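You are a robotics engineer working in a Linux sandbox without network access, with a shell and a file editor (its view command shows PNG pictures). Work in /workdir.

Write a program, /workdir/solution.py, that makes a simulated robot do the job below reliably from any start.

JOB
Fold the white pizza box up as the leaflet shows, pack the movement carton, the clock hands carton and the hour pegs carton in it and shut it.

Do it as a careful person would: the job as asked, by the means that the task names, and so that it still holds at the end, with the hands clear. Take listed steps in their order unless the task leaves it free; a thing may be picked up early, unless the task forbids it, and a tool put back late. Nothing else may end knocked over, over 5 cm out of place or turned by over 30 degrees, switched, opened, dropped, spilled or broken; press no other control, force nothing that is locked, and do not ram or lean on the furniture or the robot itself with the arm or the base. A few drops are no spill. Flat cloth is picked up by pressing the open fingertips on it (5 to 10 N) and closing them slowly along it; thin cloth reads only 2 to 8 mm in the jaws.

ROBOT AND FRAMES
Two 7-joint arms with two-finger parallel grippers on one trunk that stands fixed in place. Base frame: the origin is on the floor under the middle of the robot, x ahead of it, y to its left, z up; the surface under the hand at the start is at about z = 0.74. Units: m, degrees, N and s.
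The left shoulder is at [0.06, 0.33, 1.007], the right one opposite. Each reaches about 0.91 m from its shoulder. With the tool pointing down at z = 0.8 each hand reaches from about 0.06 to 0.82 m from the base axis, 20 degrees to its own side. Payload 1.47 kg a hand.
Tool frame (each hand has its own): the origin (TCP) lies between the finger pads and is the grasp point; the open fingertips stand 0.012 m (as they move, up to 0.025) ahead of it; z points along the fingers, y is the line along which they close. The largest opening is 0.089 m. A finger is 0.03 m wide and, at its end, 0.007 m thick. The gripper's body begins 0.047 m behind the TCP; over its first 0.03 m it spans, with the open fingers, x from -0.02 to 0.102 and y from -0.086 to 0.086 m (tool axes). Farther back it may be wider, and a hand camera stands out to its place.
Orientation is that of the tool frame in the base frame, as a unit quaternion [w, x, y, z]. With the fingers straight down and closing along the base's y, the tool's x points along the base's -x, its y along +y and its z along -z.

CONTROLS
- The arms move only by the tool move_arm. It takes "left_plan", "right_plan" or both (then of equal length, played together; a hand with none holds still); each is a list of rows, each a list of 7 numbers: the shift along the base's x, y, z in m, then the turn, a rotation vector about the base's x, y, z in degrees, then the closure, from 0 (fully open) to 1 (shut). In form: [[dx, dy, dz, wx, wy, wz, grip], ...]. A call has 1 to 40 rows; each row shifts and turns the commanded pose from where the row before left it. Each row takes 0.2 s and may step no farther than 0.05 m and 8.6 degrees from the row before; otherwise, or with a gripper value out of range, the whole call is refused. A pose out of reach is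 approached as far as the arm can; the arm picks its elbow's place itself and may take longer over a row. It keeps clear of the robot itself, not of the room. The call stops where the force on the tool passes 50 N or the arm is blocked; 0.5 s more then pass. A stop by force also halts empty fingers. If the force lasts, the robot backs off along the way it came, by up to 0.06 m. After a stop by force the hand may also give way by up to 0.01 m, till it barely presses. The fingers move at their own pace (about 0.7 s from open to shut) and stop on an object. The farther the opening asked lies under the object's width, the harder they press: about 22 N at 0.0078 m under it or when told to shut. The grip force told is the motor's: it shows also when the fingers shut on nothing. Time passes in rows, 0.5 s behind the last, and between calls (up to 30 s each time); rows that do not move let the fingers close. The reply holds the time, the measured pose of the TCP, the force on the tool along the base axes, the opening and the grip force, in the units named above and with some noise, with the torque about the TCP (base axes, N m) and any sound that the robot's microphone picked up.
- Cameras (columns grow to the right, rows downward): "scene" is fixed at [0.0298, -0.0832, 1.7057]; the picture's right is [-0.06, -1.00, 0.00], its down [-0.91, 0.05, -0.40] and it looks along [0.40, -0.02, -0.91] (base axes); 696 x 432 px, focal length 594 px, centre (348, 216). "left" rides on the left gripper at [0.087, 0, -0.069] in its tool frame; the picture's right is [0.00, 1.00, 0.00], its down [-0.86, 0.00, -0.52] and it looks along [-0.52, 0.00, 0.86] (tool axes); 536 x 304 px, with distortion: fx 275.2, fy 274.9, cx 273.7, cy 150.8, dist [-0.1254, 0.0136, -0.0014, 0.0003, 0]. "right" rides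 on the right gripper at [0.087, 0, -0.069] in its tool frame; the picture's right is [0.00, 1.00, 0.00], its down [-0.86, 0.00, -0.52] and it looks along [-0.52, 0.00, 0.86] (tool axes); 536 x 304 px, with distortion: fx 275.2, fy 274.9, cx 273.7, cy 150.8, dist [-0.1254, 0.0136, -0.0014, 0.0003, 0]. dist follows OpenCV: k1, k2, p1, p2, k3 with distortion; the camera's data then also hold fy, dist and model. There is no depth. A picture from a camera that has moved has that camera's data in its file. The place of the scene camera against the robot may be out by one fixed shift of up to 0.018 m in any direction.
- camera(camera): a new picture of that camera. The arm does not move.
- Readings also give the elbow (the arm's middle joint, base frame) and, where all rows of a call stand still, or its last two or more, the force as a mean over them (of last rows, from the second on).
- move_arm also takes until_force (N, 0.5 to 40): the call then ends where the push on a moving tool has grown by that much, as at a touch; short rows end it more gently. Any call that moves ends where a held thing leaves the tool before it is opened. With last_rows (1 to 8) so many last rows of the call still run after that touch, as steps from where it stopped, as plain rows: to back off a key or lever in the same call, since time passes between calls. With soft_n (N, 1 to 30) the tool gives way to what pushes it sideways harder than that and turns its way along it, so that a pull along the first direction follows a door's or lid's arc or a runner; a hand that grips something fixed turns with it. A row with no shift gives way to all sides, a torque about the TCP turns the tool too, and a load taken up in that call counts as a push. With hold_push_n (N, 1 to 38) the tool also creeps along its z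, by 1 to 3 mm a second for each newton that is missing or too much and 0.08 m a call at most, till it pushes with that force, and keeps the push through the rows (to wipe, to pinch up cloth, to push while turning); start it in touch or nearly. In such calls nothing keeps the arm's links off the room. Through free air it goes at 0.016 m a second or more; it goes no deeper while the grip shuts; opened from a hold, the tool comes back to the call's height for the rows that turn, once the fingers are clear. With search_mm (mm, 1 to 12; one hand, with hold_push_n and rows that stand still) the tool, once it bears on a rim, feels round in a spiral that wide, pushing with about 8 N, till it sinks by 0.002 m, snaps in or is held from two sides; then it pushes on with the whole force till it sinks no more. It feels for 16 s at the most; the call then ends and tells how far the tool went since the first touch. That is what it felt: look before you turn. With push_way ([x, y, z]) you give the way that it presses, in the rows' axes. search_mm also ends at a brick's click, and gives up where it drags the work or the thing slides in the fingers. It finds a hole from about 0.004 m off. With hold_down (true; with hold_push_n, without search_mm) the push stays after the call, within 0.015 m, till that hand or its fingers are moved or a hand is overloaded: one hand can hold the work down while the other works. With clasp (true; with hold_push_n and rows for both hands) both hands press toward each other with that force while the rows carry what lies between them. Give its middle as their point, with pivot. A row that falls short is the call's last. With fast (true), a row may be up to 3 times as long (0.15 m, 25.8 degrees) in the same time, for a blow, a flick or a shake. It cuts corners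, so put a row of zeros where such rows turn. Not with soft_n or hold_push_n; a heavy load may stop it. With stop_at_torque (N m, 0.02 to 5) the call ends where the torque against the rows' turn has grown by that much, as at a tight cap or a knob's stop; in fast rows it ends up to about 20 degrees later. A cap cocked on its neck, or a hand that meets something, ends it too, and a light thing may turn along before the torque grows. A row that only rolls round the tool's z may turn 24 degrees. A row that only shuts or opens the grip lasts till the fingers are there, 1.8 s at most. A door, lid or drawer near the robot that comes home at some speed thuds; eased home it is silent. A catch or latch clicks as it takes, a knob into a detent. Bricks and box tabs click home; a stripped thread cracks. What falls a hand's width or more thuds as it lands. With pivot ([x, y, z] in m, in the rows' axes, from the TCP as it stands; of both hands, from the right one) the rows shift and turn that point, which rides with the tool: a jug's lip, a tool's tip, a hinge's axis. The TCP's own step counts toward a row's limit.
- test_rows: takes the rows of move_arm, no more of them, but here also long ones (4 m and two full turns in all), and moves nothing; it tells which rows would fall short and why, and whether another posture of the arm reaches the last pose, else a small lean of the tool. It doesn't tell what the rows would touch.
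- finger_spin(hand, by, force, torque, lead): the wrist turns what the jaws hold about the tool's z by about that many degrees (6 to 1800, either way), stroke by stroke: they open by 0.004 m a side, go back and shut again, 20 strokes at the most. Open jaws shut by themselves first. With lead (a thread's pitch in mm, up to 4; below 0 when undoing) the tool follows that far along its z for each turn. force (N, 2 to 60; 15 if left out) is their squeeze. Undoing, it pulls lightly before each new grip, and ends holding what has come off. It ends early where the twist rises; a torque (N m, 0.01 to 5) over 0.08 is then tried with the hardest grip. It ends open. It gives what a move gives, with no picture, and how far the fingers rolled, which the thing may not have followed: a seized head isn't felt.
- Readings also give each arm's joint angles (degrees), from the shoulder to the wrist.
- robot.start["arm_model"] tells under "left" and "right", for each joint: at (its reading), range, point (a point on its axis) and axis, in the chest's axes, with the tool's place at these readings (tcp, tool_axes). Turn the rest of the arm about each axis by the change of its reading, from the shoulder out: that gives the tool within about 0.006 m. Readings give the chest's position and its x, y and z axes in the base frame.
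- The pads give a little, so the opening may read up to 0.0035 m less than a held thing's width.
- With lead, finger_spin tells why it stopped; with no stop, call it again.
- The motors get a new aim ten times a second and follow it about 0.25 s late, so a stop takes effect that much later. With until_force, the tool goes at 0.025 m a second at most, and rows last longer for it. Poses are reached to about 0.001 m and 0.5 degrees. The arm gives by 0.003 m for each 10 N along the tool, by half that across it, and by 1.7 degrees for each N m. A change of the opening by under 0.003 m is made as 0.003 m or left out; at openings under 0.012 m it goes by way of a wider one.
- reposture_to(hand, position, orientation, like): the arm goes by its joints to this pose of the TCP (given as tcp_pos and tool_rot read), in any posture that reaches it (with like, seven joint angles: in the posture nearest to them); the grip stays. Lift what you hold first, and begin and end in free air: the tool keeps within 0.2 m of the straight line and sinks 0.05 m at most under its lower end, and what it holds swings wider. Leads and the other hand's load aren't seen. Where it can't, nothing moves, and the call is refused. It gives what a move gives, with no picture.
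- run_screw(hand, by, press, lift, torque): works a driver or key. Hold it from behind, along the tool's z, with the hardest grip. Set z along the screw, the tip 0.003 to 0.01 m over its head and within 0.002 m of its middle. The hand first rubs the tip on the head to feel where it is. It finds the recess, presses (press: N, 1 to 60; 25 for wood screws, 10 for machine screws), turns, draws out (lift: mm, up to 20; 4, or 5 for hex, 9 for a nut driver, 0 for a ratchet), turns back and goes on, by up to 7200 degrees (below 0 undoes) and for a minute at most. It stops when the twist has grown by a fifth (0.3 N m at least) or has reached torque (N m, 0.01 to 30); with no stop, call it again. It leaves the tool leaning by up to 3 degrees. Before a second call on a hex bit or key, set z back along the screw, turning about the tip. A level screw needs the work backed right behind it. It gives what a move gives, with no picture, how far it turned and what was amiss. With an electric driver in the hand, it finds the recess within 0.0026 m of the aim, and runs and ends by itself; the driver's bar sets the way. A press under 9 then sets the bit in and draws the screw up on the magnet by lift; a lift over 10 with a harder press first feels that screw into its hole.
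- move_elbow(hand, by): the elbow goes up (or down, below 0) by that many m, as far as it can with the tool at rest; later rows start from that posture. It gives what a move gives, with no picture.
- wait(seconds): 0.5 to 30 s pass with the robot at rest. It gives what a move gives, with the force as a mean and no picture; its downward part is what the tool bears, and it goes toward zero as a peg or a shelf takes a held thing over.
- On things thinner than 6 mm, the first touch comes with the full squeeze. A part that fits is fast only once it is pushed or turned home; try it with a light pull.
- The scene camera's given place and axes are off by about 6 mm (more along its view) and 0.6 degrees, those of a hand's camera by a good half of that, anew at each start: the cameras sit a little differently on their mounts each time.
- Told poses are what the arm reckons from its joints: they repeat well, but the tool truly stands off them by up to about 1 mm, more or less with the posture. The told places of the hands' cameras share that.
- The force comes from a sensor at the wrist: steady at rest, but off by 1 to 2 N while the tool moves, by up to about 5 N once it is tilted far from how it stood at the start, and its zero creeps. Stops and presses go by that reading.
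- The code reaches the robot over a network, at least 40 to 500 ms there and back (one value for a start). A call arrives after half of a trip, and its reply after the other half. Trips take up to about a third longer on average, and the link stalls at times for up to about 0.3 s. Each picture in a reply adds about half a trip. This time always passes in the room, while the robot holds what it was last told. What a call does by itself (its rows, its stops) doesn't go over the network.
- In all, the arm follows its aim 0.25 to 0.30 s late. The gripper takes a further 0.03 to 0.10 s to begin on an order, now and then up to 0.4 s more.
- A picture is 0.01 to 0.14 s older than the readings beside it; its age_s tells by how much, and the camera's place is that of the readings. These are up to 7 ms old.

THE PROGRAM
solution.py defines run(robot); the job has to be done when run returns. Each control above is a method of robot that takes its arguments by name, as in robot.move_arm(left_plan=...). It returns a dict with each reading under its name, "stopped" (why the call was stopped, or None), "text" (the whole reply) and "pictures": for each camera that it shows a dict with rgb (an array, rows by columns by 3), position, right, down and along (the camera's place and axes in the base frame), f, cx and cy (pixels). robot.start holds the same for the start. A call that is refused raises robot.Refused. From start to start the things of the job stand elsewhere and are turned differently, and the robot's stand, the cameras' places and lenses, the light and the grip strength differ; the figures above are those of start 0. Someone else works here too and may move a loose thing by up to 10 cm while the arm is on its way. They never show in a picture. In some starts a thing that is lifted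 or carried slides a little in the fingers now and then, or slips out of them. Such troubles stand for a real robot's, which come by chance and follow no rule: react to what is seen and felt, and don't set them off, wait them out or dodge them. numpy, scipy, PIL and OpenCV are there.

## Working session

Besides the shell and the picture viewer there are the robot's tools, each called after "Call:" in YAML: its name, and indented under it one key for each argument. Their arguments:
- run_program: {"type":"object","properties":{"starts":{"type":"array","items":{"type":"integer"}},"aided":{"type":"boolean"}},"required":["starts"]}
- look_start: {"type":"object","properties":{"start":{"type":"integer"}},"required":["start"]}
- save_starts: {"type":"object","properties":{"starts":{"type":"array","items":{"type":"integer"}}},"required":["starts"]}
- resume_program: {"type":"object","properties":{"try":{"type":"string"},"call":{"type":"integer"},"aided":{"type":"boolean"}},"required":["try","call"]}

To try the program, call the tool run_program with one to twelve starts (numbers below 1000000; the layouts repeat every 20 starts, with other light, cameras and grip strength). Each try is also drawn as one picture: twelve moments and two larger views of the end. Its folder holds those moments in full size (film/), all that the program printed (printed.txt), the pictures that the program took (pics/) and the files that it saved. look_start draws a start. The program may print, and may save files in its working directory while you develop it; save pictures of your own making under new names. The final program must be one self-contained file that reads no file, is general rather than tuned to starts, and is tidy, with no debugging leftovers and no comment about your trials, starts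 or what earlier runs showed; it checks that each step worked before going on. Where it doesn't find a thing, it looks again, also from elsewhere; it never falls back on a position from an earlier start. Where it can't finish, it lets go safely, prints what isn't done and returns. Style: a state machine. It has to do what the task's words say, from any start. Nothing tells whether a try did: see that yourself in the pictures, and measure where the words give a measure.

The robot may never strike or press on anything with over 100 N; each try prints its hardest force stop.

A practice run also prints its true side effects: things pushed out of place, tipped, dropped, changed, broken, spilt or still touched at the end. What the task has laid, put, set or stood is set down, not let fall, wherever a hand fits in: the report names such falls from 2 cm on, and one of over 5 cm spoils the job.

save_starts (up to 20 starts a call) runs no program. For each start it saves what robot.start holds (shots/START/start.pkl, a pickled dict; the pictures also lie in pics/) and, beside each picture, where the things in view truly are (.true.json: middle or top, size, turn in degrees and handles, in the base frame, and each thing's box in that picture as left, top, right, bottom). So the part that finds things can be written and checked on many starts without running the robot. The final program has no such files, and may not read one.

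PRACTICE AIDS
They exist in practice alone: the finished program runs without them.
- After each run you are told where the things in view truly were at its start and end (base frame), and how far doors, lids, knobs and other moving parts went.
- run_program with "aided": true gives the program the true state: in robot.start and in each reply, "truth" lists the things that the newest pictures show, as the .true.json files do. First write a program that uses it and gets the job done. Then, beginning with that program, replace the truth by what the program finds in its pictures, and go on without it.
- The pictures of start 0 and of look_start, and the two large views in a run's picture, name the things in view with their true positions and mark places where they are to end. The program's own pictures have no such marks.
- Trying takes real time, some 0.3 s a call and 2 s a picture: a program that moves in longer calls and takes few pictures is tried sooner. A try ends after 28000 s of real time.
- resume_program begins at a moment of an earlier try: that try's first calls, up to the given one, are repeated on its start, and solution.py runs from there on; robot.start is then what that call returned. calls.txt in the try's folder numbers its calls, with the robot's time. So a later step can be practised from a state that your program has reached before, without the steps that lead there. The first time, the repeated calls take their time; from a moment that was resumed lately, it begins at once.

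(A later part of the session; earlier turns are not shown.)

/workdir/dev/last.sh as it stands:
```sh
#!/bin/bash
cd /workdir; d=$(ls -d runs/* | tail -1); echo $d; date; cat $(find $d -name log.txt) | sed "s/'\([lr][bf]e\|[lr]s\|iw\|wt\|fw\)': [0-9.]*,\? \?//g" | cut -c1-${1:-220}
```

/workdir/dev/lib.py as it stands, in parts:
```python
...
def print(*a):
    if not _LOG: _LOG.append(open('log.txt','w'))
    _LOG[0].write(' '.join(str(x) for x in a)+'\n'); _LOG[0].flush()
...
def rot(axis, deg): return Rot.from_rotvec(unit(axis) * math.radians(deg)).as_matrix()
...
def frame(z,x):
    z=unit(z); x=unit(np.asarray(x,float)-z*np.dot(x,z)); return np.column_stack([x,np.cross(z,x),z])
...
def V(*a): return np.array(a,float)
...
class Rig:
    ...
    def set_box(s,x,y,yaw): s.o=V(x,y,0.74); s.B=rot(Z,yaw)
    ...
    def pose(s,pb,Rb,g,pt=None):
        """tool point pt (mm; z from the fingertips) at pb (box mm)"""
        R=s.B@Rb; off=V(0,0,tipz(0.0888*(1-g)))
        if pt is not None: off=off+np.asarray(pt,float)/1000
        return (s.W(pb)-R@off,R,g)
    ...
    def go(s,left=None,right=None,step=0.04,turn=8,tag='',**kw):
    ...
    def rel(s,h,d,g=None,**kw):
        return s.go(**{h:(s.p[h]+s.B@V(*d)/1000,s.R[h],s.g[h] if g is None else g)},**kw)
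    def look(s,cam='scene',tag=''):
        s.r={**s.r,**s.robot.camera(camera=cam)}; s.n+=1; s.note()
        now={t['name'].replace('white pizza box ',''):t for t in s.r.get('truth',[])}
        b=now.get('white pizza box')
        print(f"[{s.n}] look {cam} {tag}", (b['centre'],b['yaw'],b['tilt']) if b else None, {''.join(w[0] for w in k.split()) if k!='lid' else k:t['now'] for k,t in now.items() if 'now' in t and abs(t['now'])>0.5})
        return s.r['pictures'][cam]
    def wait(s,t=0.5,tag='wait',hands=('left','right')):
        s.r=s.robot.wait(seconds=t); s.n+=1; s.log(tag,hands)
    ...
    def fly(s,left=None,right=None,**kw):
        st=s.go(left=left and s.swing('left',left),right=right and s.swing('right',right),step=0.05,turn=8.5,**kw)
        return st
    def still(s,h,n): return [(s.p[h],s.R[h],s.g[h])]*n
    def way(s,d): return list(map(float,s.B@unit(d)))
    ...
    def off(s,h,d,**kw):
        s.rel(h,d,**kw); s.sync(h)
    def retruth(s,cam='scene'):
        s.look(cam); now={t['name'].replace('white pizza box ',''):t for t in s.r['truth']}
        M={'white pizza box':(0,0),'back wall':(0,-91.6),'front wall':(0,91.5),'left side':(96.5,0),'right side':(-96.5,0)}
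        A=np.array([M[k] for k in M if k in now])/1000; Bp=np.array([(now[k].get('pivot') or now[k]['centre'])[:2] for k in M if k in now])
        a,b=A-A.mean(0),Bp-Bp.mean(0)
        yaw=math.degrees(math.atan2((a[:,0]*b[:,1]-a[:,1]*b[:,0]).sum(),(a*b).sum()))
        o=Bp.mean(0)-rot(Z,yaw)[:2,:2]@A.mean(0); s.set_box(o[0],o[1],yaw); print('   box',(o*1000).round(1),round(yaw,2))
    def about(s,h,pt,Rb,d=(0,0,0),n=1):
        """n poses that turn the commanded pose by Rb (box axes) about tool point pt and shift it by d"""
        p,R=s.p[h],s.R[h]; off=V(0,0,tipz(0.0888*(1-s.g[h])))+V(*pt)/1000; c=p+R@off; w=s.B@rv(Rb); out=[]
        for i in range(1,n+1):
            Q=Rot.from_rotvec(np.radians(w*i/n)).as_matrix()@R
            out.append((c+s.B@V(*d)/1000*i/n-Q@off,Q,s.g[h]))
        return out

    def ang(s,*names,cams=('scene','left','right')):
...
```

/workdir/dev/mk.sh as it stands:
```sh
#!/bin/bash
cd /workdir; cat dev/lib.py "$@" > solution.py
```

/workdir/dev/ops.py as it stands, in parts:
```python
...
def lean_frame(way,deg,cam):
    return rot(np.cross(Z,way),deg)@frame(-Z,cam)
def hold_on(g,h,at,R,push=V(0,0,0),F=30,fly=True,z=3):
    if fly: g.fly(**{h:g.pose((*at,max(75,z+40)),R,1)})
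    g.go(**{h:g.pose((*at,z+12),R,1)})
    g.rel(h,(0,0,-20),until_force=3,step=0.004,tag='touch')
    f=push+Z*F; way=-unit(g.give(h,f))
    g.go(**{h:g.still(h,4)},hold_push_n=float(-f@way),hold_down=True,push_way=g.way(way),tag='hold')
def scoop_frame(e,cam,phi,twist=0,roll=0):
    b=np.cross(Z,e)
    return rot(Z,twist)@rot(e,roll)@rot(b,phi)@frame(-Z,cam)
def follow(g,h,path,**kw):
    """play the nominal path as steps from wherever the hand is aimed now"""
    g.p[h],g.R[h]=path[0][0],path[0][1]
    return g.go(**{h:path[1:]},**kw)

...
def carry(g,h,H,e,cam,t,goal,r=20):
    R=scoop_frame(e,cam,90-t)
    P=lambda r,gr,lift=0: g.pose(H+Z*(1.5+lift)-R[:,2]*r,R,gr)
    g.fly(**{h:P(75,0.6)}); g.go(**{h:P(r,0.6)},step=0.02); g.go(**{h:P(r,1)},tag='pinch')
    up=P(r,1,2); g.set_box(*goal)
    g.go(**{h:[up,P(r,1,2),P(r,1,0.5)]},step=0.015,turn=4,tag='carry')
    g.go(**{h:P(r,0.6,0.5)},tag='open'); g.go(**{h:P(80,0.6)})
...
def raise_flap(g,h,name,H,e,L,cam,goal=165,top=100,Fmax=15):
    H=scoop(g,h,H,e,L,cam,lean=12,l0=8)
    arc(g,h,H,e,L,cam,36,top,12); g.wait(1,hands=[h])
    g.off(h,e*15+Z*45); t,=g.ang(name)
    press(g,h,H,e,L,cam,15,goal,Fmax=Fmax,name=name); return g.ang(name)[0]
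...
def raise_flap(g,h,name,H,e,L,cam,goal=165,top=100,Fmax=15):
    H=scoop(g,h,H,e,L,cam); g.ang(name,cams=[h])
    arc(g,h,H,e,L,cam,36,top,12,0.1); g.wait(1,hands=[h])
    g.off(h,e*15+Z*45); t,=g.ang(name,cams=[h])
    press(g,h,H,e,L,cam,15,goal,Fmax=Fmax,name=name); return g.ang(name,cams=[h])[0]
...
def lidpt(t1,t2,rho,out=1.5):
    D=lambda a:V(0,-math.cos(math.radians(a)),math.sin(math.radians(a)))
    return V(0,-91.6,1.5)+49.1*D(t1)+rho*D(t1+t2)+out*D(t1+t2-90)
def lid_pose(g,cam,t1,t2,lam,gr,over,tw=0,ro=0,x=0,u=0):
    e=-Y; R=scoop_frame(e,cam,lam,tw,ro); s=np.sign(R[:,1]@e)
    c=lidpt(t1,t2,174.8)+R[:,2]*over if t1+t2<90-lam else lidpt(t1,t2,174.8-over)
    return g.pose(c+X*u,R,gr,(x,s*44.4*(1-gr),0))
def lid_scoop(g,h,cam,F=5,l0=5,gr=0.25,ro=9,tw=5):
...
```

Call:
resume_program:
  try: "052_start0"
  call: 361
  aided: true

```text
start 0: the program ran to its end; ended at 570 s after 55 calls; force stops 0; side effects: none; picture: runs/053_start0/film.png
truly, at the start (base frame, m): white pizza box middle [0.423, -0.136, 0.741], turned -174.0 degrees; movement carton middle [0.559, 0.179, 0.763], turned 100.0 degrees; white pizza box inside top [0.423, -0.138, 0.743], turned -174.0 degrees; clock hands carton middle [0.475, 0.163, 0.76], turned 100.0 degrees; hour pegs carton middle [0.401, 0.15, 0.761], turned 100.0 degrees; box folding leaflet middle [0.672, -0.198, 0.873], turned -84.0 degrees; white pizza box left side middle [0.543, -0.123, 0.741], turned to 0.0 degrees (shut 90.0, open 0.0); white pizza box left back ear middle [0.556, -0.238, 0.741], turned to 0.0 degrees (shut 90.0, open 0.0); white pizza box back wall middle [0.436, -0.252, 0.741], turned to -0.0 degrees (shut 90.0, open 0.0); white pizza box left front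 ear middle [0.53, -0.006, 0.741], turned to -0.0 degrees (shut 90.0, open 0.0); order goods board middle [0.48, 0.164, 0.746], turned 100.0 degrees; white pizza box front wall middle [0.41, -0.021, 0.741], turned to -0.0 degrees (shut 90.0, open 0.0); white pizza box left lid wing middle [0.559, -0.353, 0.741], turned to 0.0 degrees (shut 90.0, open 0.0); white pizza box wall top middle [0.407, 0.007, 0.741], turned to -0.0 degrees (shut 90.0, open 0.0); white pizza box lid middle [0.449, -0.362, 0.741], turned to 0.0 degrees (shut 90.0, open 0.0); white pizza box right side middle [0.303, -0.15, 0.741], turned to 0.0 degrees (shut 90.0, open 0.0)
truly, at the end (base frame, m): white pizza box middle [0.372, -0.046, 0.741], turned 179.0 degrees; movement carton middle [0.398, -0.011, 0.754], turned 89.0 degrees; white pizza box inside top [0.372, -0.048, 0.743], turned 179.0 degrees; clock hands carton middle [0.316, -0.046, 0.751], turned 89.0 degrees; hour pegs carton middle [0.396, -0.081, 0.752], turned 89.0 degrees; white pizza box lid flap middle [0.371, -0.112, 0.941], turned to 96.0 degrees (shut 90.0, open 0.0); white pizza box wall top middle [0.373, 0.042, 0.79], turned to 91.0 degrees (shut 90.0, open 0.0); white pizza box inner wall middle [0.373, 0.039, 0.766], turned to 88.2 degrees (shut 90.0, open 0.0); white pizza box front wall middle [0.374, 0.046, 0.766], turned to 89.4 degrees (shut 90.0, open 0.0); white pizza box lid middle [0.37, -0.15, 0.864], turned to 52.7 degrees (shut 90.0, open 0.0); white pizza box left front ear middle [0.441, 0.041, 0.766], turned to 89.6 degrees (shut 90.0, open 0.0); white pizza box left lid wing middle [0.459, -0.133, 0.863], turned to 100.3 degrees (shut 90.0, open 0.0); white pizza box right lid wing middle [0.28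, -0.129, 0.863], turned to 95.0 degrees (shut 90.0, open 0.0); white pizza box left side middle [0.468, -0.048, 0.766], turned to 89.7 degrees (shut 90.0, open 0.0); white pizza box right side middle [0.275, -0.044, 0.766], turned to 89.7 degrees (shut 90.0, open 0.0); order goods board middle [0.48, 0.164, 0.746], turned 100.0 degrees
truly, parts that move: white pizza box left side turns from 90 (shut) to 0 (open) degrees: 0 at the start, 0 to 89.7 on the way, 89.7 at the end; white pizza box left back ear turns from 90 (shut) to 0 (open) degrees: 0 at the start, 0 to 90 on the way, 88.6 at the end; white pizza box back wall turns from 90 (shut) to 0 (open) degrees: -0 at the start, -0.1 to 90.5 on the way, 87.1 at the end; white pizza box left front ear turns from 90 (shut) to 0 (open) degrees: -0 at the start, -0 to 89.6 on the way, 89.6 at the end; white pizza box front wall turns from 90 (shut) to 0 (open) degrees: -0 at the start, -0 to 90.5 on the way, 89.4 at the end; white pizza box left lid wing turns from 90 (shut) to 0 (open) degrees: 0 at the start, 0 to 171.7 on the way, 100.3 at the end; white pizza box wall top turns from 90 (shut) to 0 (open) degrees: -0 at the start, -0 to 92.5 on the way, 91 at the end; white pizza box lid turns from 90 (shut) to 0 (open) degrees: 0 at the start, 0 to 90.3 on the way, 52.7 at the end
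```

```bash
cd /workdir; dev/last.sh 150 | grep -v '^\[[0-9]*\] [0-9.]*  |'
```

```text
runs/053_start0
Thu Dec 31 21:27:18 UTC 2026
[1] look scene  ([0.376, -0.061, 0.741], 179.0, 0) {'lf': 96.0, 'llw': 100.4, 'rlw': 95.1, }
   box [375.6 -61.4] -0.88
[2] look left  ([0.376, -0.061, 0.741], 179.0, 0) {'lf': 96.0, 'llw': 100.4, 'rlw': 95.1, }
[4] look left  ([0.376, -0.061, 0.741], 179.0, 0) {'lf': 96.0, 'llw': 100.4, 'rlw': 95.1, }
{'name': 'hour pegs carton', 'centre': [0.462, 0.174, 0.761], 'size': [0.075, 0.042, 0.018], 'yaw': 102.0, 'tilt': 0, 'foot_top_z': [0.752, 0.77]}
[7] 514.5 grip | l tip[ 82.8 236.5  15.7] err[ 0.2 -0.1  0.4] rot0.4 F[-0.5  0.4 -0.4] w41.7
   grip force 5.4
[8] 515.6 lift | l tip[ 82.1 237.1  90.5] err[-0.7  0.6 -0.2] rot0.0 F[-0.5  0.6 -0.6] w41.7
[11] 520.7 set | l tip[ 25.5 -34.3   5.7] err[-0.4 -0.1  3.2] rot0.2 F[-0.4  0.2  0. ] w41.7 STOP touch
[16] 528.5 touch | l tip[ 0.2 83.6 54.3] err[0.  0.  6.2] rot0.7 F[-0.3  0.3  0.2] w0.0 STOP touch
[17] 529.9 hold | l tip[ 0.5 83.6 52.8] err[ 0.1  0.2 -1.6] rot0.9 F[ 0.5 -0.1 15. ] w0.0
[20] 535.0 touch table | r tip[  -3.1 -287.4    3.8] err[-1.1  0.1 11.3] rot0.1 F[0.1 0.5 0.7] w66.9 STOP touch
[21] 536.9 press | r tip[  -2.  -281.9    4.3] err[1.  5.5 0.2] rot0.4 F[ 0.3 -5.5 -0.5] w68.0
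[22] 538.3 roll | r tip[  -2.9 -281.4    6. ] err[ 0.1 -1.4 -0.4] rot0.4 F[-0.2 -4.5 -0.3] w68.0
[23] 539.5 twist | r tip[   1.9 -280.1    6.3] err[ 0.1 -2.3  0.2] rot0.4 F[ 0.4 -5.6  0.2] w68.0
   angles {'lf': 96.0, 'lid': 1.2, 'llw': 100.4, 'rlw': 95.1, }
[25] 542.9 up | r tip[   0.2 -249.1  119.9] err[-14.8  -1.1   0.7] rot0.4 F[-0.7 -0.7 -0.5] w66.9
   angles {'lf': 96.0, 'lid': 13.9, 'llw': 100.4, 'rlw': 95.1, 'bw': 18.4}
[27] 544.6 [35. 25. 12. 15.] | r tip[  -0.7 -184.4  177.3] err[-0.8  0.8 -0.1] rot0.2 F[-0.5 -0.7 -0.7] w66.9
   angles {'lf': 96.0, 'lid': 15.6, 'llw': 100.4, 'rlw': 95.1, 'bw': 42.2}
[29] 546.4 [52. 38. 20. 15.] | r tip[  0.6 -91.4 203.3] err[ 0.6 -0.2 -0.4] rot0.3 F[ 0.3 -0.5 -0.8] w66.9
   angles {'lf': 96.0, 'lid': 14.2, 'llw': 100.4, 'rlw': 95.1, 'bw': 70.0}
[31] 548.2 [70. 45. 25. 15.] | r tip[ -0.7 -14.5 193.1] err[-0.8 -0.1  0.3] rot0.2 F[-0.4 -0.8 -0.1] w67.2
   angles {'lf': 96.0, 'lid': 17.7, 'llw': 100.3, 'rlw': 95.1, 'bw': 90.5}
[33] 550.0 [85. 47. 28. 15.] | r tip[  0.6  34.  169.6] err[0.6 0.6 0.4] rot0.1 F[-0.2 -1.   0.5] w66.9
   angles {'lf': 96.0, 'lid': 39.5, 'llw': 100.3, 'rlw': 95.1, 'bw': 90.5}
[37] 556.5 [90. 58. 28. 15.] | r tip[ -0.1  63.8 138.5] err[-0.1 -0.5  0.1] rot0.2 F[ 0.4 -0.3  1.1] w66.9
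   angles {'lf': 96.0, 'lid': 53.6, 'llw': 100.3, 'rlw': 95.0, 'bw': 90.5, }
[39] 558.0 [90. 70. 28. 15.] | r tip[ -0.9  78.2 110.2] err[-0.9  0.1 -0.7] rot0.4 F[ 0.1 -0.5  0.2] w66.9
   angles {'lf': 96.0, 'lid': 67.4, 'llw': 100.3, 'rlw': 95.0, 'bw': 90.5, }
[41] 559.5 [90. 77. 28. 15.] | r tip[ 1.  83.  93.4] err[ 1.  -0.1 -0.4] rot0.3 F[0.1 0.7 0.9] w66.9
   angles {'lf': 96.0, 'lid': 75.0, 'llw': 100.3, 'rlw': 95.0, 'bw': 90.5, }
[43] 561.1 [90. 83. 28. 15.] | r tip[ 0.1 86.2 79.1] err[0.1 0.  0.4] rot0.3 F[-0.1 -0.2  0.4] w66.9
   angles {'lf': 96.1, 'lid': 81.9, 'llw': 100.3, 'rlw': 95.0, 'bw': 90.5, }
[45] 562.6 [90. 90. 28. 15.] | r tip[-0.6 87.3 60.3] err[-0.6  0.  -0.5] rot0.4 F[0.4 0.6 0.8] w66.9
   angles {'lf': 96.0, 'lid': 90.3, 'llw': 100.3, 'rlw': 95.0, 'bw': 90.5, }
[47] 567.3 wait | l tip[  0.3 258.8 199.2] err[ 0.  -1.1  0.1] rot0.0 F[-0.2  0.3 -0.2] w0.0 | r tip[-0.6 87.3 60.5] err[0.  0.  0.2] rot0.0 F[-0.   0
   angles {'lf': 96.0, 'lid': 90.3, 'llw': 100.3, 'rlw': 95.0, 'bw': 90.5, }
   angles {'lf': 96.0, 'lid': 82.6, 'llw': 100.3, 'rlw': 95.0, 'bw': 87.1, }
   angles {'lf': 96.0, 'lid': 52.7, 'llw': 100.3, 'rlw': 95.0, }
[55] look right  ([0.372, -0.046, 0.741], 179.0, 0) {'lf': 96.0, 'lid': 52.7, 'llw': 100.3, 'rlw': 95.0, }
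```

```bash
cd /workdir; cat >> dev/ops.py <<'EOF'
def flappt(t1,t2,t3,d):
    D=lambda a:V(0,-math.cos(math.radians(a)),math.sin(math.radians(a)))
    return lidpt(t1,t2,173.3,0)+d*D(t1+t2+t3)+1.5*D(t1+t2+t3-90)
def span_pose(g,cam,a,b):
    """pad tips at a (back) and b (front)"""
    d=b-a; w=np.linalg.norm(d); lam=math.degrees(math.atan2(d[2],d[1]))
    return g.pose((a+b)/2,scoop_frame(-Y,cam,lam),1-w/88.8)
def lid_up(g,h,cam):
    lid_scoop(g,h,cam)
    T=np.array([(20,15,7,15),(45,15,12,15),(72,15,20,15),(90,20,25,15),(90,40,28,15)],float)
    g.go(right=[lid_pose(g,cam,c[0],c[1],c[3],0.25,c[2]) for a,b in zip(T,T[1:]) for c in np.linspace(a,b,6)[1:]],tag='lid up')
    g.off('left',(0,30,30)); g.fly(left=g.pose((0,260,200),frame(-Z,Y),1))
    g.go(right=[lid_pose(g,cam,90,t,15,0.25,28) for t in np.linspace(40,62,5)[1:]],tag='lid down'); g.ang('lid','back wall')
EOF
cat > dev/e1.py <<'EOF'
def main(robot):
    g=Rig(robot); g.set_box(0.4224,-0.0656,0.3)
    g.fly(right=g.pose((80,-280,140),frame(-Z,-Y),0.1)); g.off('left',(0,0,90))
    carry(g,'left',V(0,88,0),Y,X,90,(0.375,-0.066,0),r=25); g.retruth()
    hold_on(g,'left',(-30,-180),lean_frame(V(-0.4,1,0),25,X),-3*X)
    raise_flap(g,'right','left lid wing',V(92,-245,0),X,39,-Y,goal=163)
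    g.fly(right=g.pose((60,-330,200),frame(-Z,X),0.1)); g.off('left',(0,0,90)); g.retruth()
    hold_on(g,'left',(0,84),lean_frame(Y,30,X),F=15,z=56)
    h='right'; cam=X; N=('lid','back wall','lid flap')
    lid_up(g,h,cam); g.retruth()
    def P(t1,t2,t3,d=27,lift=0): return span_pose(g,cam,lidpt(90,t2,146.8)+Z*lift,flappt(t1,t2,t3,d))
    g.go(right=[P(90,62,45)]*2,tag='span'); g.ang(*N)
    g.go(right=[P(90,62,t) for t in (52,60,68,75)],tag='bend'); g.ang(*N)
    g.go(right=[P(90,62,t) for t in (82,90,97,104)],tag='bend'); g.ang(*N)
    g.go(right=[P(90,t,104) for t in (66,70,73,76)],tag='down'); g.ang(*N)
    g.go(right=[P(90,t,104) for t in (77.5,79,80)],tag='down'); g.ang(*N)
    g.go(right=(g.p[h]+g.B@V(0,0.008,0.012),g.R[h],g.g[h]-0.2),tag='let go'); g.off(h,(0,0,50)); g.ang(*N)
    R=frame(-Z,cam); g.go(right=g.pose((0,55,120),R,1)); g.go(right=g.pose((0,55,90),R,1))
    g.go(right=g.pose((0,60,52),R,1),step=0.008,tag='press'); g.ang(*N); g.wait(4,hands=[h]); g.off(h,(0,0,100),step=0.02); g.ang(*N)
    g.wait(20,hands=[h]); g.ang(*N); g.look('right')
EOF
dev/mk.sh dev/ops.py dev/e1.py; sed -n '276,281p' runs/051_start0/calls.txt
```

```text
276 382.1 s move_arm
277 383.6 s wait
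278 384.7 s move_arm
279 384.7 s camera
280 386.0 s move_arm
281 387.0 s move_arm
```

Call:
resume_program:
  try: "051_start0"
  call: 279
  aided: true

```text
start 0: the program ran to its end; ended at 477 s after 71 calls; force stops 0; side effects: none; picture: runs/054_start0/film.png
truly, at the start (base frame, m): white pizza box middle [0.423, -0.136, 0.741], turned -174.0 degrees; movement carton middle [0.559, 0.179, 0.763], turned 100.0 degrees; white pizza box inside top [0.423, -0.138, 0.743], turned -174.0 degrees; clock hands carton middle [0.475, 0.163, 0.76], turned 100.0 degrees; hour pegs carton middle [0.401, 0.15, 0.761], turned 100.0 degrees; box folding leaflet middle [0.672, -0.198, 0.873], turned -84.0 degrees; white pizza box left side middle [0.543, -0.123, 0.741], turned to 0.0 degrees (shut 90.0, open 0.0); white pizza box left back ear middle [0.556, -0.238, 0.741], turned to 0.0 degrees (shut 90.0, open 0.0); white pizza box back wall middle [0.436, -0.252, 0.741], turned to -0.0 degrees (shut 90.0, open 0.0); white pizza box left front ear middle [0.53, -0.006, 0.741], turned to -0.0 degrees (shut 90.0, open 0.0); order goods board middle [0.48, 0.164, 0.746], turned 100.0 degrees; white pizza box front wall middle [0.41, -0.021, 0.741], turned to -0.0 degrees (shut 90.0, open 0.0); white pizza box left lid wing middle [0.559, -0.353, 0.741], turned to 0.0 degrees (shut 90.0, open 0.0); white pizza box wall top middle [0.407, 0.007, 0.741], turned to -0.0 degrees (shut 90.0, open 0.0); white pizza box lid middle [0.449, -0.362, 0.741], turned to 0.0 degrees (shut 90.0, open 0.0); white pizza box right side middle [0.303, -0.15, 0.741], turned to 0.0 degrees (shut 90.0, open 0.0)
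truly, at the end (base frame, m): white pizza box middle [0.373, -0.053, 0.742], turned 179.0 degrees; movement carton middle [0.559, 0.179, 0.763], turned 100.0 degrees; white pizza box inside top [0.373, -0.055, 0.743], turned 179.0 degrees; clock hands carton middle [0.475, 0.163, 0.76], turned 100.0 degrees; hour pegs carton middle [0.401, 0.15, 0.761], turned 100.0 degrees; white pizza box wall top middle [0.374, 0.035, 0.79], turned to 90.9 degrees (shut 90.0, open 0.0); white pizza box inner wall middle [0.374, 0.031, 0.766], turned to 88.2 degrees (shut 90.0, open 0.0); white pizza box front wall middle [0.374, 0.038, 0.766], turned to 89.4 degrees (shut 90.0, open 0.0); white pizza box left front ear middle [0.441, 0.034, 0.766], turned to 89.6 degrees (shut 90.0, open 0.0); white pizza box left side middle [0.469, -0.055, 0.766], turned to 89.7 degrees (shut 90.0, open 0.0); white pizza box right side middle [0.276, -0.052, 0.766], turned to 89.7 degrees (shut 90.0, open 0.0); white pizza box right back ear middle [0.303, -0.141, 0.766], turned to 89.1 degrees (shut 90.0, open 0.0); white pizza box left back ear middle [0.441, -0.143, 0.766], turned to 88.4 degrees (shut 90.0, open 0.0); white pizza box back wall middle [0.371, -0.17, 0.742], turned to -0.0 degrees (shut 90.0, open 0.0); order goods board middle [0.48, 0.164, 0.746], turned 100.0 degrees; white pizza box lid middle [0.37, -0.281, 0.741], turned to 0.0 degrees (shut 90.0, open 0.0)
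truly, parts that move: white pizza box left side turns from 90 (shut) to 0 (open) degrees: 0 at the start, 0 to 89.8 on the way, 89.7 at the end; white pizza box left back ear turns from 90 (shut) to 0 (open) degrees: 0 at the start, 0 to 88.6 on the way, 88.4 at the end; white pizza box back wall turns from 90 (shut) to 0 (open) degrees: -0 at the start, -0.1 to -0 on the way, -0 at the end; white pizza box left front ear turns from 90 (shut) to 0 (open) degrees: -0 at the start, -0 to 89.6 on the way, 89.6 at the end; white pizza box front wall turns from 90 (shut) to 0 (open) degrees: -0 at the start, -0 to 89.5 on the way, 89.4 at the end; white pizza box left lid wing turns from 90 (shut) to 0 (open) degrees: 0 at the start, 0 to 161.6 on the way, 94.2 at the end; white pizza box wall top turns from 90 (shut) to 0 (open) degrees: -0 at the start, -0 to 92.6 on the way, 90.9 at the end; white pizza box lid turns from 90 (shut) to 0 (open) degrees: 0 at the start, 0 to 0.1 on the way, 0 at the end
```

```bash
cd /workdir; dev/last.sh 150 | grep -v '^\[[0-9]*\] [0-9.]*  |' | tail -32
```

```text
   reckoned 155.6
[32] 429.5 more | r tip[  69.4 -247.9   11.4] err[2.  1.  2.8] rot0.3 F[1.3 1.2 4.3] w0.0
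   reckoned 164.2
[33] 434.1 wait | r tip[  69.2 -247.9   10.9] err[1.7 0.5 2. ] rot0.1 F[1.4 1.1 3.7] w0.0
   reckoned 165.2
   angles {'llw': 161.6, 'rlw': 95.1, 'lf': 52.8, }
   angles {'llw': 94.2, 'rlw': 95.1, 'lf': 52.8, }
[39] look scene  ([0.376, -0.062, 0.742], 179.0, 0) {'rlw': 95.1, 'llw': 94.2, 'lf': 52.8, }
   box [376.2 -62.2] -1.22
[42] 444.9 touch | l tip[ 1.5 84.4 54.4] err[ 1.2 -0.4  7.1] rot0.1 F[ 0.4  0.1 -0.4] w0.0 STOP touch
[43] 446.4 hold | l tip[ 1.3 84.9 53.2] err[-0.3  0.7 -1.3] rot0.7 F[ 0.9  1.3 15.1] w0.0
[46] 450.6 touch table | r tip[  -1.  -288.7    6.7] err[ 0.9 -0.4 14.2] rot0.4 F[-0.1 -0.1  2.5] w66.9 STOP touch
[47] 452.4 press | r tip[  -1.  -284.2    6.9] err[0.4 4.3 1.2] rot0.3 F[-0.3 -1.1  3.6] w67.2
[48] 453.9 roll | r tip[  -2.  -280.6    8.7] err[0.4 3.1 1.3] rot0.4 F[ 0.6 -0.2  2.6] w67.2
[49] 455.2 twist | r tip[   2.2 -276.5    8.4] err[0.6 1.7 1.2] rot0.6 F[-0.   0.4  1.5] w66.9
   angles {'lf': 18.9, 'rlw': 95.1, 'llw': 94.2, }
[51] 458.5 up | r tip[   0.  -222.2  122.1] err[-15.1  25.9   3.1] rot0.9 F[ 0.2  0.2 -0.2] w66.4
   angles {'rlw': 95.1, 'llw': 94.2, 'lf': 19.4, }
[53] 463.3 lid up | r tip[  0.1  33.6 171.8] err[ 0.2 -0.3 -0.8] rot0.3 F[-0.   0.1 -0.2] w66.4
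[56] 468.8 lid down | r tip[  0.1  69.4 129.5] err[ 0.  -0.2  0.1] rot0.4 F[ 0.2  0.2 -0.5] w66.4
   angles {'llw': 94.2, 'rlw': 95.1}
[58] look scene  ([0.373, -0.053, 0.742], 179.0, 0) {'llw': 94.2, 'rlw': 95.1}
   box [372.9 -53.3] -0.67
[59] 471.1 span | r tip[ -0.2  62.7 123.3] err[-0.1  0.3  0.2] rot0.4 F[ 0.2  0.3 -0.5] w50.4
   angles {}
[63] 473.4 bend | r tip[ -0.4  58.4 116.7] err[-0.4 -0.8 -0.2] rot0.3 F[0.1 0.4 0.5] w43.1
   angles {}
[67] 475.8 bend | r tip[  0.3  54.8 113.8] err[0.4 0.7 0.7] rot1.8 F[0.8 0.3 0.8] w34.4
   angles {}
[71] 476.9 down | r tip[  0.3  54.8 113.8] err[  0.4 -15.2  40.8] rot15.8 F[0.9 0.2 0.8] w34.4
      !! right hand out of reach, approached as far as the arm can=row 1 (row 1: the arm would meet the other arm; short by 0.013 m and 6.0 degrees)
STOPPED right hand out of reach, approached as far as the arm can row 1 (row 1: the arm would meet the other arm; short by 0.013 m and 6.0 degrees)
```

```bash
cd /workdir; cat >> dev/ops.py <<'EOF'
def lid_frame(cam,lam,tw=0,ro=0): return rot(X,lam)@rot(Z,tw)@rot(-Y,ro)@frame(-Z,cam)
def lid_pose(g,cam,t1,t2,lam,gr,over,tw=0,ro=0,x=0,u=0):
    e=-Y; R=lid_frame(cam,lam,tw,ro); s=np.sign(R[:,1]@e)
    c=lidpt(t1,t2,174.8)+R[:,2]*over if t1+t2<90-lam else lidpt(t1,t2,174.8-over)
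    return g.pose(c+X*u,R,gr,(x,s*44.4*(1-gr),0))
def lid_scoop(g,h,cam,F=5,l0=25,gr=0.25,ro=15,tw=5,sg=-1):
    e=-Y; H=V(0,-91.6,0); L=224
    w=88.8*(1-gr)/2; b=np.cross(Z,e)*sg; ro*=sg; tw*=sg
    s=np.sign(frame(-Z,cam)[:,1]@e); k=np.sign(cam@b)
    A=(15*k,s*w,0); B=(-15*k,s*w,0)
    R=lid_frame(cam,l0,tw,-tw/2)
    g.fly(**{h:g.pose(H+b*15+e*(L+22)+Z*65,R,gr,A)})
    g.go(**{h:[g.pose(H+b*15+e*(L+22)+Z*7,R,gr,A),g.pose(H+b*15+e*(L+6)+Z*7,R,gr,A)]},step=0.02)
    g.rel(h,(0,0,-15),until_force=2,step=0.002,tag='touch table')
    kw=dict(hold_push_n=F,push_way=g.way(-e))
    g.go(**{h:g.still(h,7)},tag='press',**kw)
    R1=lid_frame(cam,l0,tw,ro); R2=lid_frame(cam,l0,-3*sg,ro)
    g.go(**{h:g.about(h,A,R1@R.T,(0,0,10),6)},tag='roll',**kw); g.ang('lid',cams=[h])
    g.go(**{h:g.about(h,A,R2@R1.T,(0,0,0),3)},tag='twist',**kw); g.ang('lid',cams=[h])
    def at(t):
        f=np.interp(t,(2.6,20),(1,0))
        return lid_pose(g,cam,t*0.57,t*0.43,np.interp(t,(15,35),(l0,15)),gr,np.interp(t,(2.6,35),(5,8)),-3*f*sg,ro*f,-15*k)
    follow(g,h,[at(t) for t in np.linspace(2.6,35,14)],tag='up',**kw); g.ang('lid','back wall')
EOF
sed -i "s/g.fly(left=g.pose((0,260,200),frame(-Z,Y),1))/g.fly(left=g.pose((0,420,250),frame(-Z,X),1))/" dev/ops.py
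cat > dev/e1.py <<'EOF'
def main(robot):
    g=Rig(robot); g.set_box(0.3762,-0.0622,-1.22)
    h='right'; cam=X; N=('lid','back wall','lid flap')
    lid_up(g,h,cam); g.retruth()
    def P(t1,t2,t3,d=27,lift=0): return span_pose(g,cam,lidpt(90,t2,146.8)+Z*lift,flappt(t1,t2,t3,d))
    g.go(right=[P(90,62,45)]*2,tag='span'); g.ang(*N)
    g.go(right=[P(90,62,t) for t in (52,60,68,75)],tag='bend'); g.ang(*N)
    g.go(right=[P(90,62,t) for t in (82,90,97,104)],tag='bend'); g.ang(*N)
    g.go(right=[P(90,t,104) for t in (66,70,73,76)],tag='down'); g.ang(*N)
    g.go(right=[P(90,t,104) for t in (77.5,79,80)],tag='down'); g.ang(*N)
    g.go(right=(g.p[h]+g.B@V(0,0.008,0.012),g.R[h],g.g[h]-0.2),tag='let go'); g.off(h,(0,0,50)); g.ang(*N)
    R=frame(-Z,cam); g.go(right=g.pose((0,55,120),R,1)); g.go(right=g.pose((0,55,90),R,1))
    g.go(right=g.pose((0,60,52),R,1),step=0.008,tag='press'); g.ang(*N); g.wait(4,hands=[h]); g.off(h,(0,0,100),step=0.02); g.ang(*N)
    g.wait(20,hands=[h]); g.ang(*N); g.look('right')
EOF
dev/mk.sh dev/ops.py dev/e1.py; sed -n '321,324p' runs/054_start0/calls.txt
```

```text
321 444.9 s move_arm
322 446.4 s move_arm
323 447.9 s move_arm
324 449.3 s move_arm
```

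Call:
resume_program:
  try: "054_start0"
  call: 322
  aided: true

```text
start 0: the program ran to its end; ended at 482 s after 42 calls; force stops 0; side effects: none; picture: runs/055_start0/film.png
truly, at the start (base frame, m): white pizza box middle [0.423, -0.136, 0.741], turned -174.0 degrees; movement carton middle [0.559, 0.179, 0.763], turned 100.0 degrees; white pizza box inside top [0.423, -0.138, 0.743], turned -174.0 degrees; clock hands carton middle [0.475, 0.163, 0.76], turned 100.0 degrees; hour pegs carton middle [0.401, 0.15, 0.761], turned 100.0 degrees; box folding leaflet middle [0.672, -0.198, 0.873], turned -84.0 degrees; white pizza box left side middle [0.543, -0.123, 0.741], turned to 0.0 degrees (shut 90.0, open 0.0); white pizza box left back ear middle [0.556, -0.238, 0.741], turned to 0.0 degrees (shut 90.0, open 0.0); white pizza box back wall middle [0.436, -0.252, 0.741], turned to -0.0 degrees (shut 90.0, open 0.0); white pizza box left front ear middle [0.53, -0.006, 0.741], turned to -0.0 degrees (shut 90.0, open 0.0); order goods board middle [0.48, 0.164, 0.746], turned 100.0 degrees; white pizza box front wall middle [0.41, -0.021, 0.741], turned to -0.0 degrees (shut 90.0, open 0.0); white pizza box left lid wing middle [0.559, -0.353, 0.741], turned to 0.0 degrees (shut 90.0, open 0.0); white pizza box wall top middle [0.407, 0.007, 0.741], turned to -0.0 degrees (shut 90.0, open 0.0); white pizza box lid middle [0.449, -0.362, 0.741], turned to 0.0 degrees (shut 90.0, open 0.0); white pizza box right side middle [0.303, -0.15, 0.741], turned to 0.0 degrees (shut 90.0, open 0.0)
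truly, at the end (base frame, m): white pizza box middle [0.375, 0.026, 0.742], turned 179.0 degrees; movement carton middle [0.561, 0.187, 0.763], turned 89.0 degrees; white pizza box inside top [0.375, 0.024, 0.743], turned 179.0 degrees; clock hands carton middle [0.476, 0.188, 0.76], turned 90.0 degrees; hour pegs carton middle [0.401, 0.188, 0.761], turned 90.0 degrees; white pizza box wall top middle [0.377, 0.114, 0.79], turned to 93.4 degrees (shut 90.0, open 0.0); white pizza box front wall middle [0.377, 0.118, 0.766], turned to 89.4 degrees (shut 90.0, open 0.0); white pizza box inner wall middle [0.377, 0.11, 0.766], turned to 85.8 degrees (shut 90.0, open 0.0); white pizza box left front ear middle [0.444, 0.113, 0.766], turned to 89.6 degrees (shut 90.0, open 0.0); white pizza box right side middle [0.279, 0.028, 0.766], turned to 89.6 degrees (shut 90.0, open 0.0); white pizza box left side middle [0.472, 0.024, 0.766], turned to 89.6 degrees (shut 90.0, open 0.0); order goods board middle [0.481, 0.189, 0.746], turned 89.0 degrees; white pizza box right back ear middle [0.304, -0.061, 0.766], turned to 90.5 degrees (shut 90.0, open 0.0); white pizza box left back ear middle [0.443, -0.064, 0.766], turned to 90.1 degrees (shut 90.0, open 0.0); white pizza box back wall middle [0.373, -0.091, 0.742], turned to -0.3 degrees (shut 90.0, open 0.0); green cloth middle [0.482, 0.429, 0.757], its own corners [[0.441, 0.544, 0.741], [0.47, 0.453, 0.74], [0.598, 0.333, 0.741], [0.417, 0.393, 0.741]], 25% lying open
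truly, parts that move: white pizza box left side turns from 90 (shut) to 0 (open) degrees: 0 at the start, 0 to 89.7 on the way, 89.6 at the end; white pizza box left back ear turns from 90 (shut) to 0 (open) degrees: 0 at the start, 0 to 151.6 on the way, 90.1 at the end; white pizza box back wall turns from 90 (shut) to 0 (open) degrees: -0 at the start, -0.3 to 0.4 on the way, -0.3 at the end; white pizza box left front ear turns from 90 (shut) to 0 (open) degrees: -0 at the start, -0 to 89.6 on the way, 89.6 at the end; white pizza box front wall turns from 90 (shut) to 0 (open) degrees: -0 at the start, -0 to 89.5 on the way, 89.4 at the end; white pizza box left lid wing turns from 90 (shut) to 0 (open) degrees: 0 at the start, 0 to 161.6 on the way, 94.2 at the end; white pizza box wall top turns from 90 (shut) to 0 (open) degrees: -0 at the start, -0 to 93.4 on the way, 93.4 at the end; white pizza box lid turns from 90 (shut) to 0 (open) degrees: 0 at the start, -0.2 to 119.7 on the way, 52.3 at the end
```

```bash
cd /workdir; dev/last.sh 150 | grep -v '^\[[0-9]*\] [0-9.]*  |' | sed "s/'[lr]lw': [0-9.]*,\? \?//g"
```

```text
runs/055_start0
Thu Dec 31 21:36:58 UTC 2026
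[3] 451.9 touch table | r tip[   3.3 -293.2   16.1] err[-0.2 -0.1  9.7] rot0.1 F[0.1 0.4 0. ] w66.4 STOP touch
[4] 453.9 press | r tip[   3.6 -278.1   16.5] err[ 0.3 15.1  0.4] rot0.1 F[-0.3  0.4 -0.5] w66.4
[5] 455.8 roll | r tip[   2.9 -264.6   22.1] err[-0.2 11.6 -0.4] rot0.2 F[ 0.3 -0.2 -0.7] w66.9
   angles {'lf': 39.8, 'lid': 0.7, }
[7] 457.2 twist | r tip[  -2.  -256.9   22.8] err[-0.2  5.8 -0.2] rot0.4 F[ 0.8 -0.1 -0.7] w66.9
   angles {'lf': 52.0, }
[9] 460.5 up | r tip[   0.8 -223.1  119.7] err[15.9 24.5  1.4] rot0.1 F[ 0.  -1.5 -0.5] w66.9
   angles {'lf': 54.1, 'lid': 6.0, }
[13] 465.5 lid up | r tip[  0.2  34.8 174.2] err[0.2 1.2 1.3] rot0.3 F[-0.5 -0.5  3. ] w68.0
[16] 470.8 lid down | r tip[ -0.1  70.1 132.1] err[-0.1  0.9  1.7] rot0.2 F[-0.5  1.2  3.7] w70.3
   angles {'lf': 70.0, 'lid': 119.7, }
[20] look scene  ([0.377, 0.024, 0.741], 180.0, 0) {'lf': 70.0, 'lid': 119.7, }
   box [376.6  24.4] -0.27
[21] 473.4 span | r tip[ -0.3  62.6 123.7] err[-0.3  0.   0.6] rot0.1 F[ 0.2  0.4 -0.1] w50.4
   angles {}
[25] 475.2 bend | r tip[  0.7  58.2 117.6] err[ 0.8 -0.9  0.3] rot0.2 F[ 1.1 -0.1  0.6] w45.9
   angles {'lid': 58.2, }
[29] 477.0 bend | r tip[ -0.5  53.5 113.4] err[-0.6  0.1 -0.1] rot0.5 F[0.7 0.  0.5] w35.3
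   angles {}
[33] 478.8 down | r tip[ 0.  65.1 76.7] err[0.1 0.8 0.2] rot0.2 F[-0.   0.1  0.9] w35.3
   angles {'lid': 58.2}
[37] 480.4 down | r tip[ 0.4 65.  66.1] err[ 0.5 -0.6  0.5] rot0.3 F[ 0.9 -0.3  3. ] w34.7
   angles {'lid': 57.9}
[41] 481.5 let go | r tip[-0.7 74.9 78.7] err[-0.3  0.6  0.6] rot0.2 F[ 0.9 -0.1  0.3] w52.9
      !! right hand out of reach, approached as far as the arm can=row 1 (row 1: the arm would meet the other arm; short by 0.02 m and 0.0 degrees)
STOPPED right hand out of reach, approached as far as the arm can row 1 (row 1: the arm would meet the other arm; short by 0.02 m and 0.0 degrees)
```

```bash
cd /workdir; ls runs/055_start0/film runs/055_start0/pics | grep png | tr '\n' ' '; dev/last.sh 150 | head -5; python3 -c "
from PIL import Image
import glob
f=sorted(glob.glob('runs/055_start0/pics/*right.png'))[:2]+sorted(glob.glob('runs/055_start0/pics/*scene.png'))[:2]
print(f)
ims=[Image.open(x) for x in f]
W=Image.new('RGB',(1072,640))
for i,im in enumerate(ims): W.paste(im.resize((536,int(536*im.height/im.width))),(536*(i%2),304*(i//2)))
W.save('v/a.png')"
```

```text
00_385s.png 01_405s.png 02_427s.png 03_450s.png 04_461s.png 05_471s.png 06_474s.png 07_475s.png 08_477s.png 09_479s.png 10_480s.png 11_482s.png 389_right.png 391_right.png 393_scene.png 394_left.png 395_right.png 400_scene.png 401_left.png 402_right.png 403_scene.png 405_scene.png 406_left.png 407_right.png 409_scene.png 410_left.png 411_right.png 413_scene.png 414_left.png 415_right.png 417_scene.png 418_left.png 419_right.png 421_scene.png 422_left.png 423_right.png runs/055_start0
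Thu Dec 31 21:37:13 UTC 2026
[1] 447.8  | r tip[   2.6 -309.2   78.9] err[-0.2 -0.3 -0.2] rot0.3 F[-0.3  0.3 -0.4] w66.4
[2] 450.4  | r tip[   3.6 -293.1   21.4] err[ 0.7 -0.1  0.4] rot0.2 F[ 0.2 -0.1 -0.8] w66.4
[3] 451.9 touch table | r tip[   3.3 -293.2   16.1] err[-0.2 -0.1  9.7] rot0.1 F[0.1 0.4 0. ] w66.4 STOP touch
['runs/055_start0/pics/389_right.png', 'runs/055_start0/pics/391_right.png', 'runs/055_start0/pics/393_scene.png', 'runs/055_start0/pics/400_scene.png']
```

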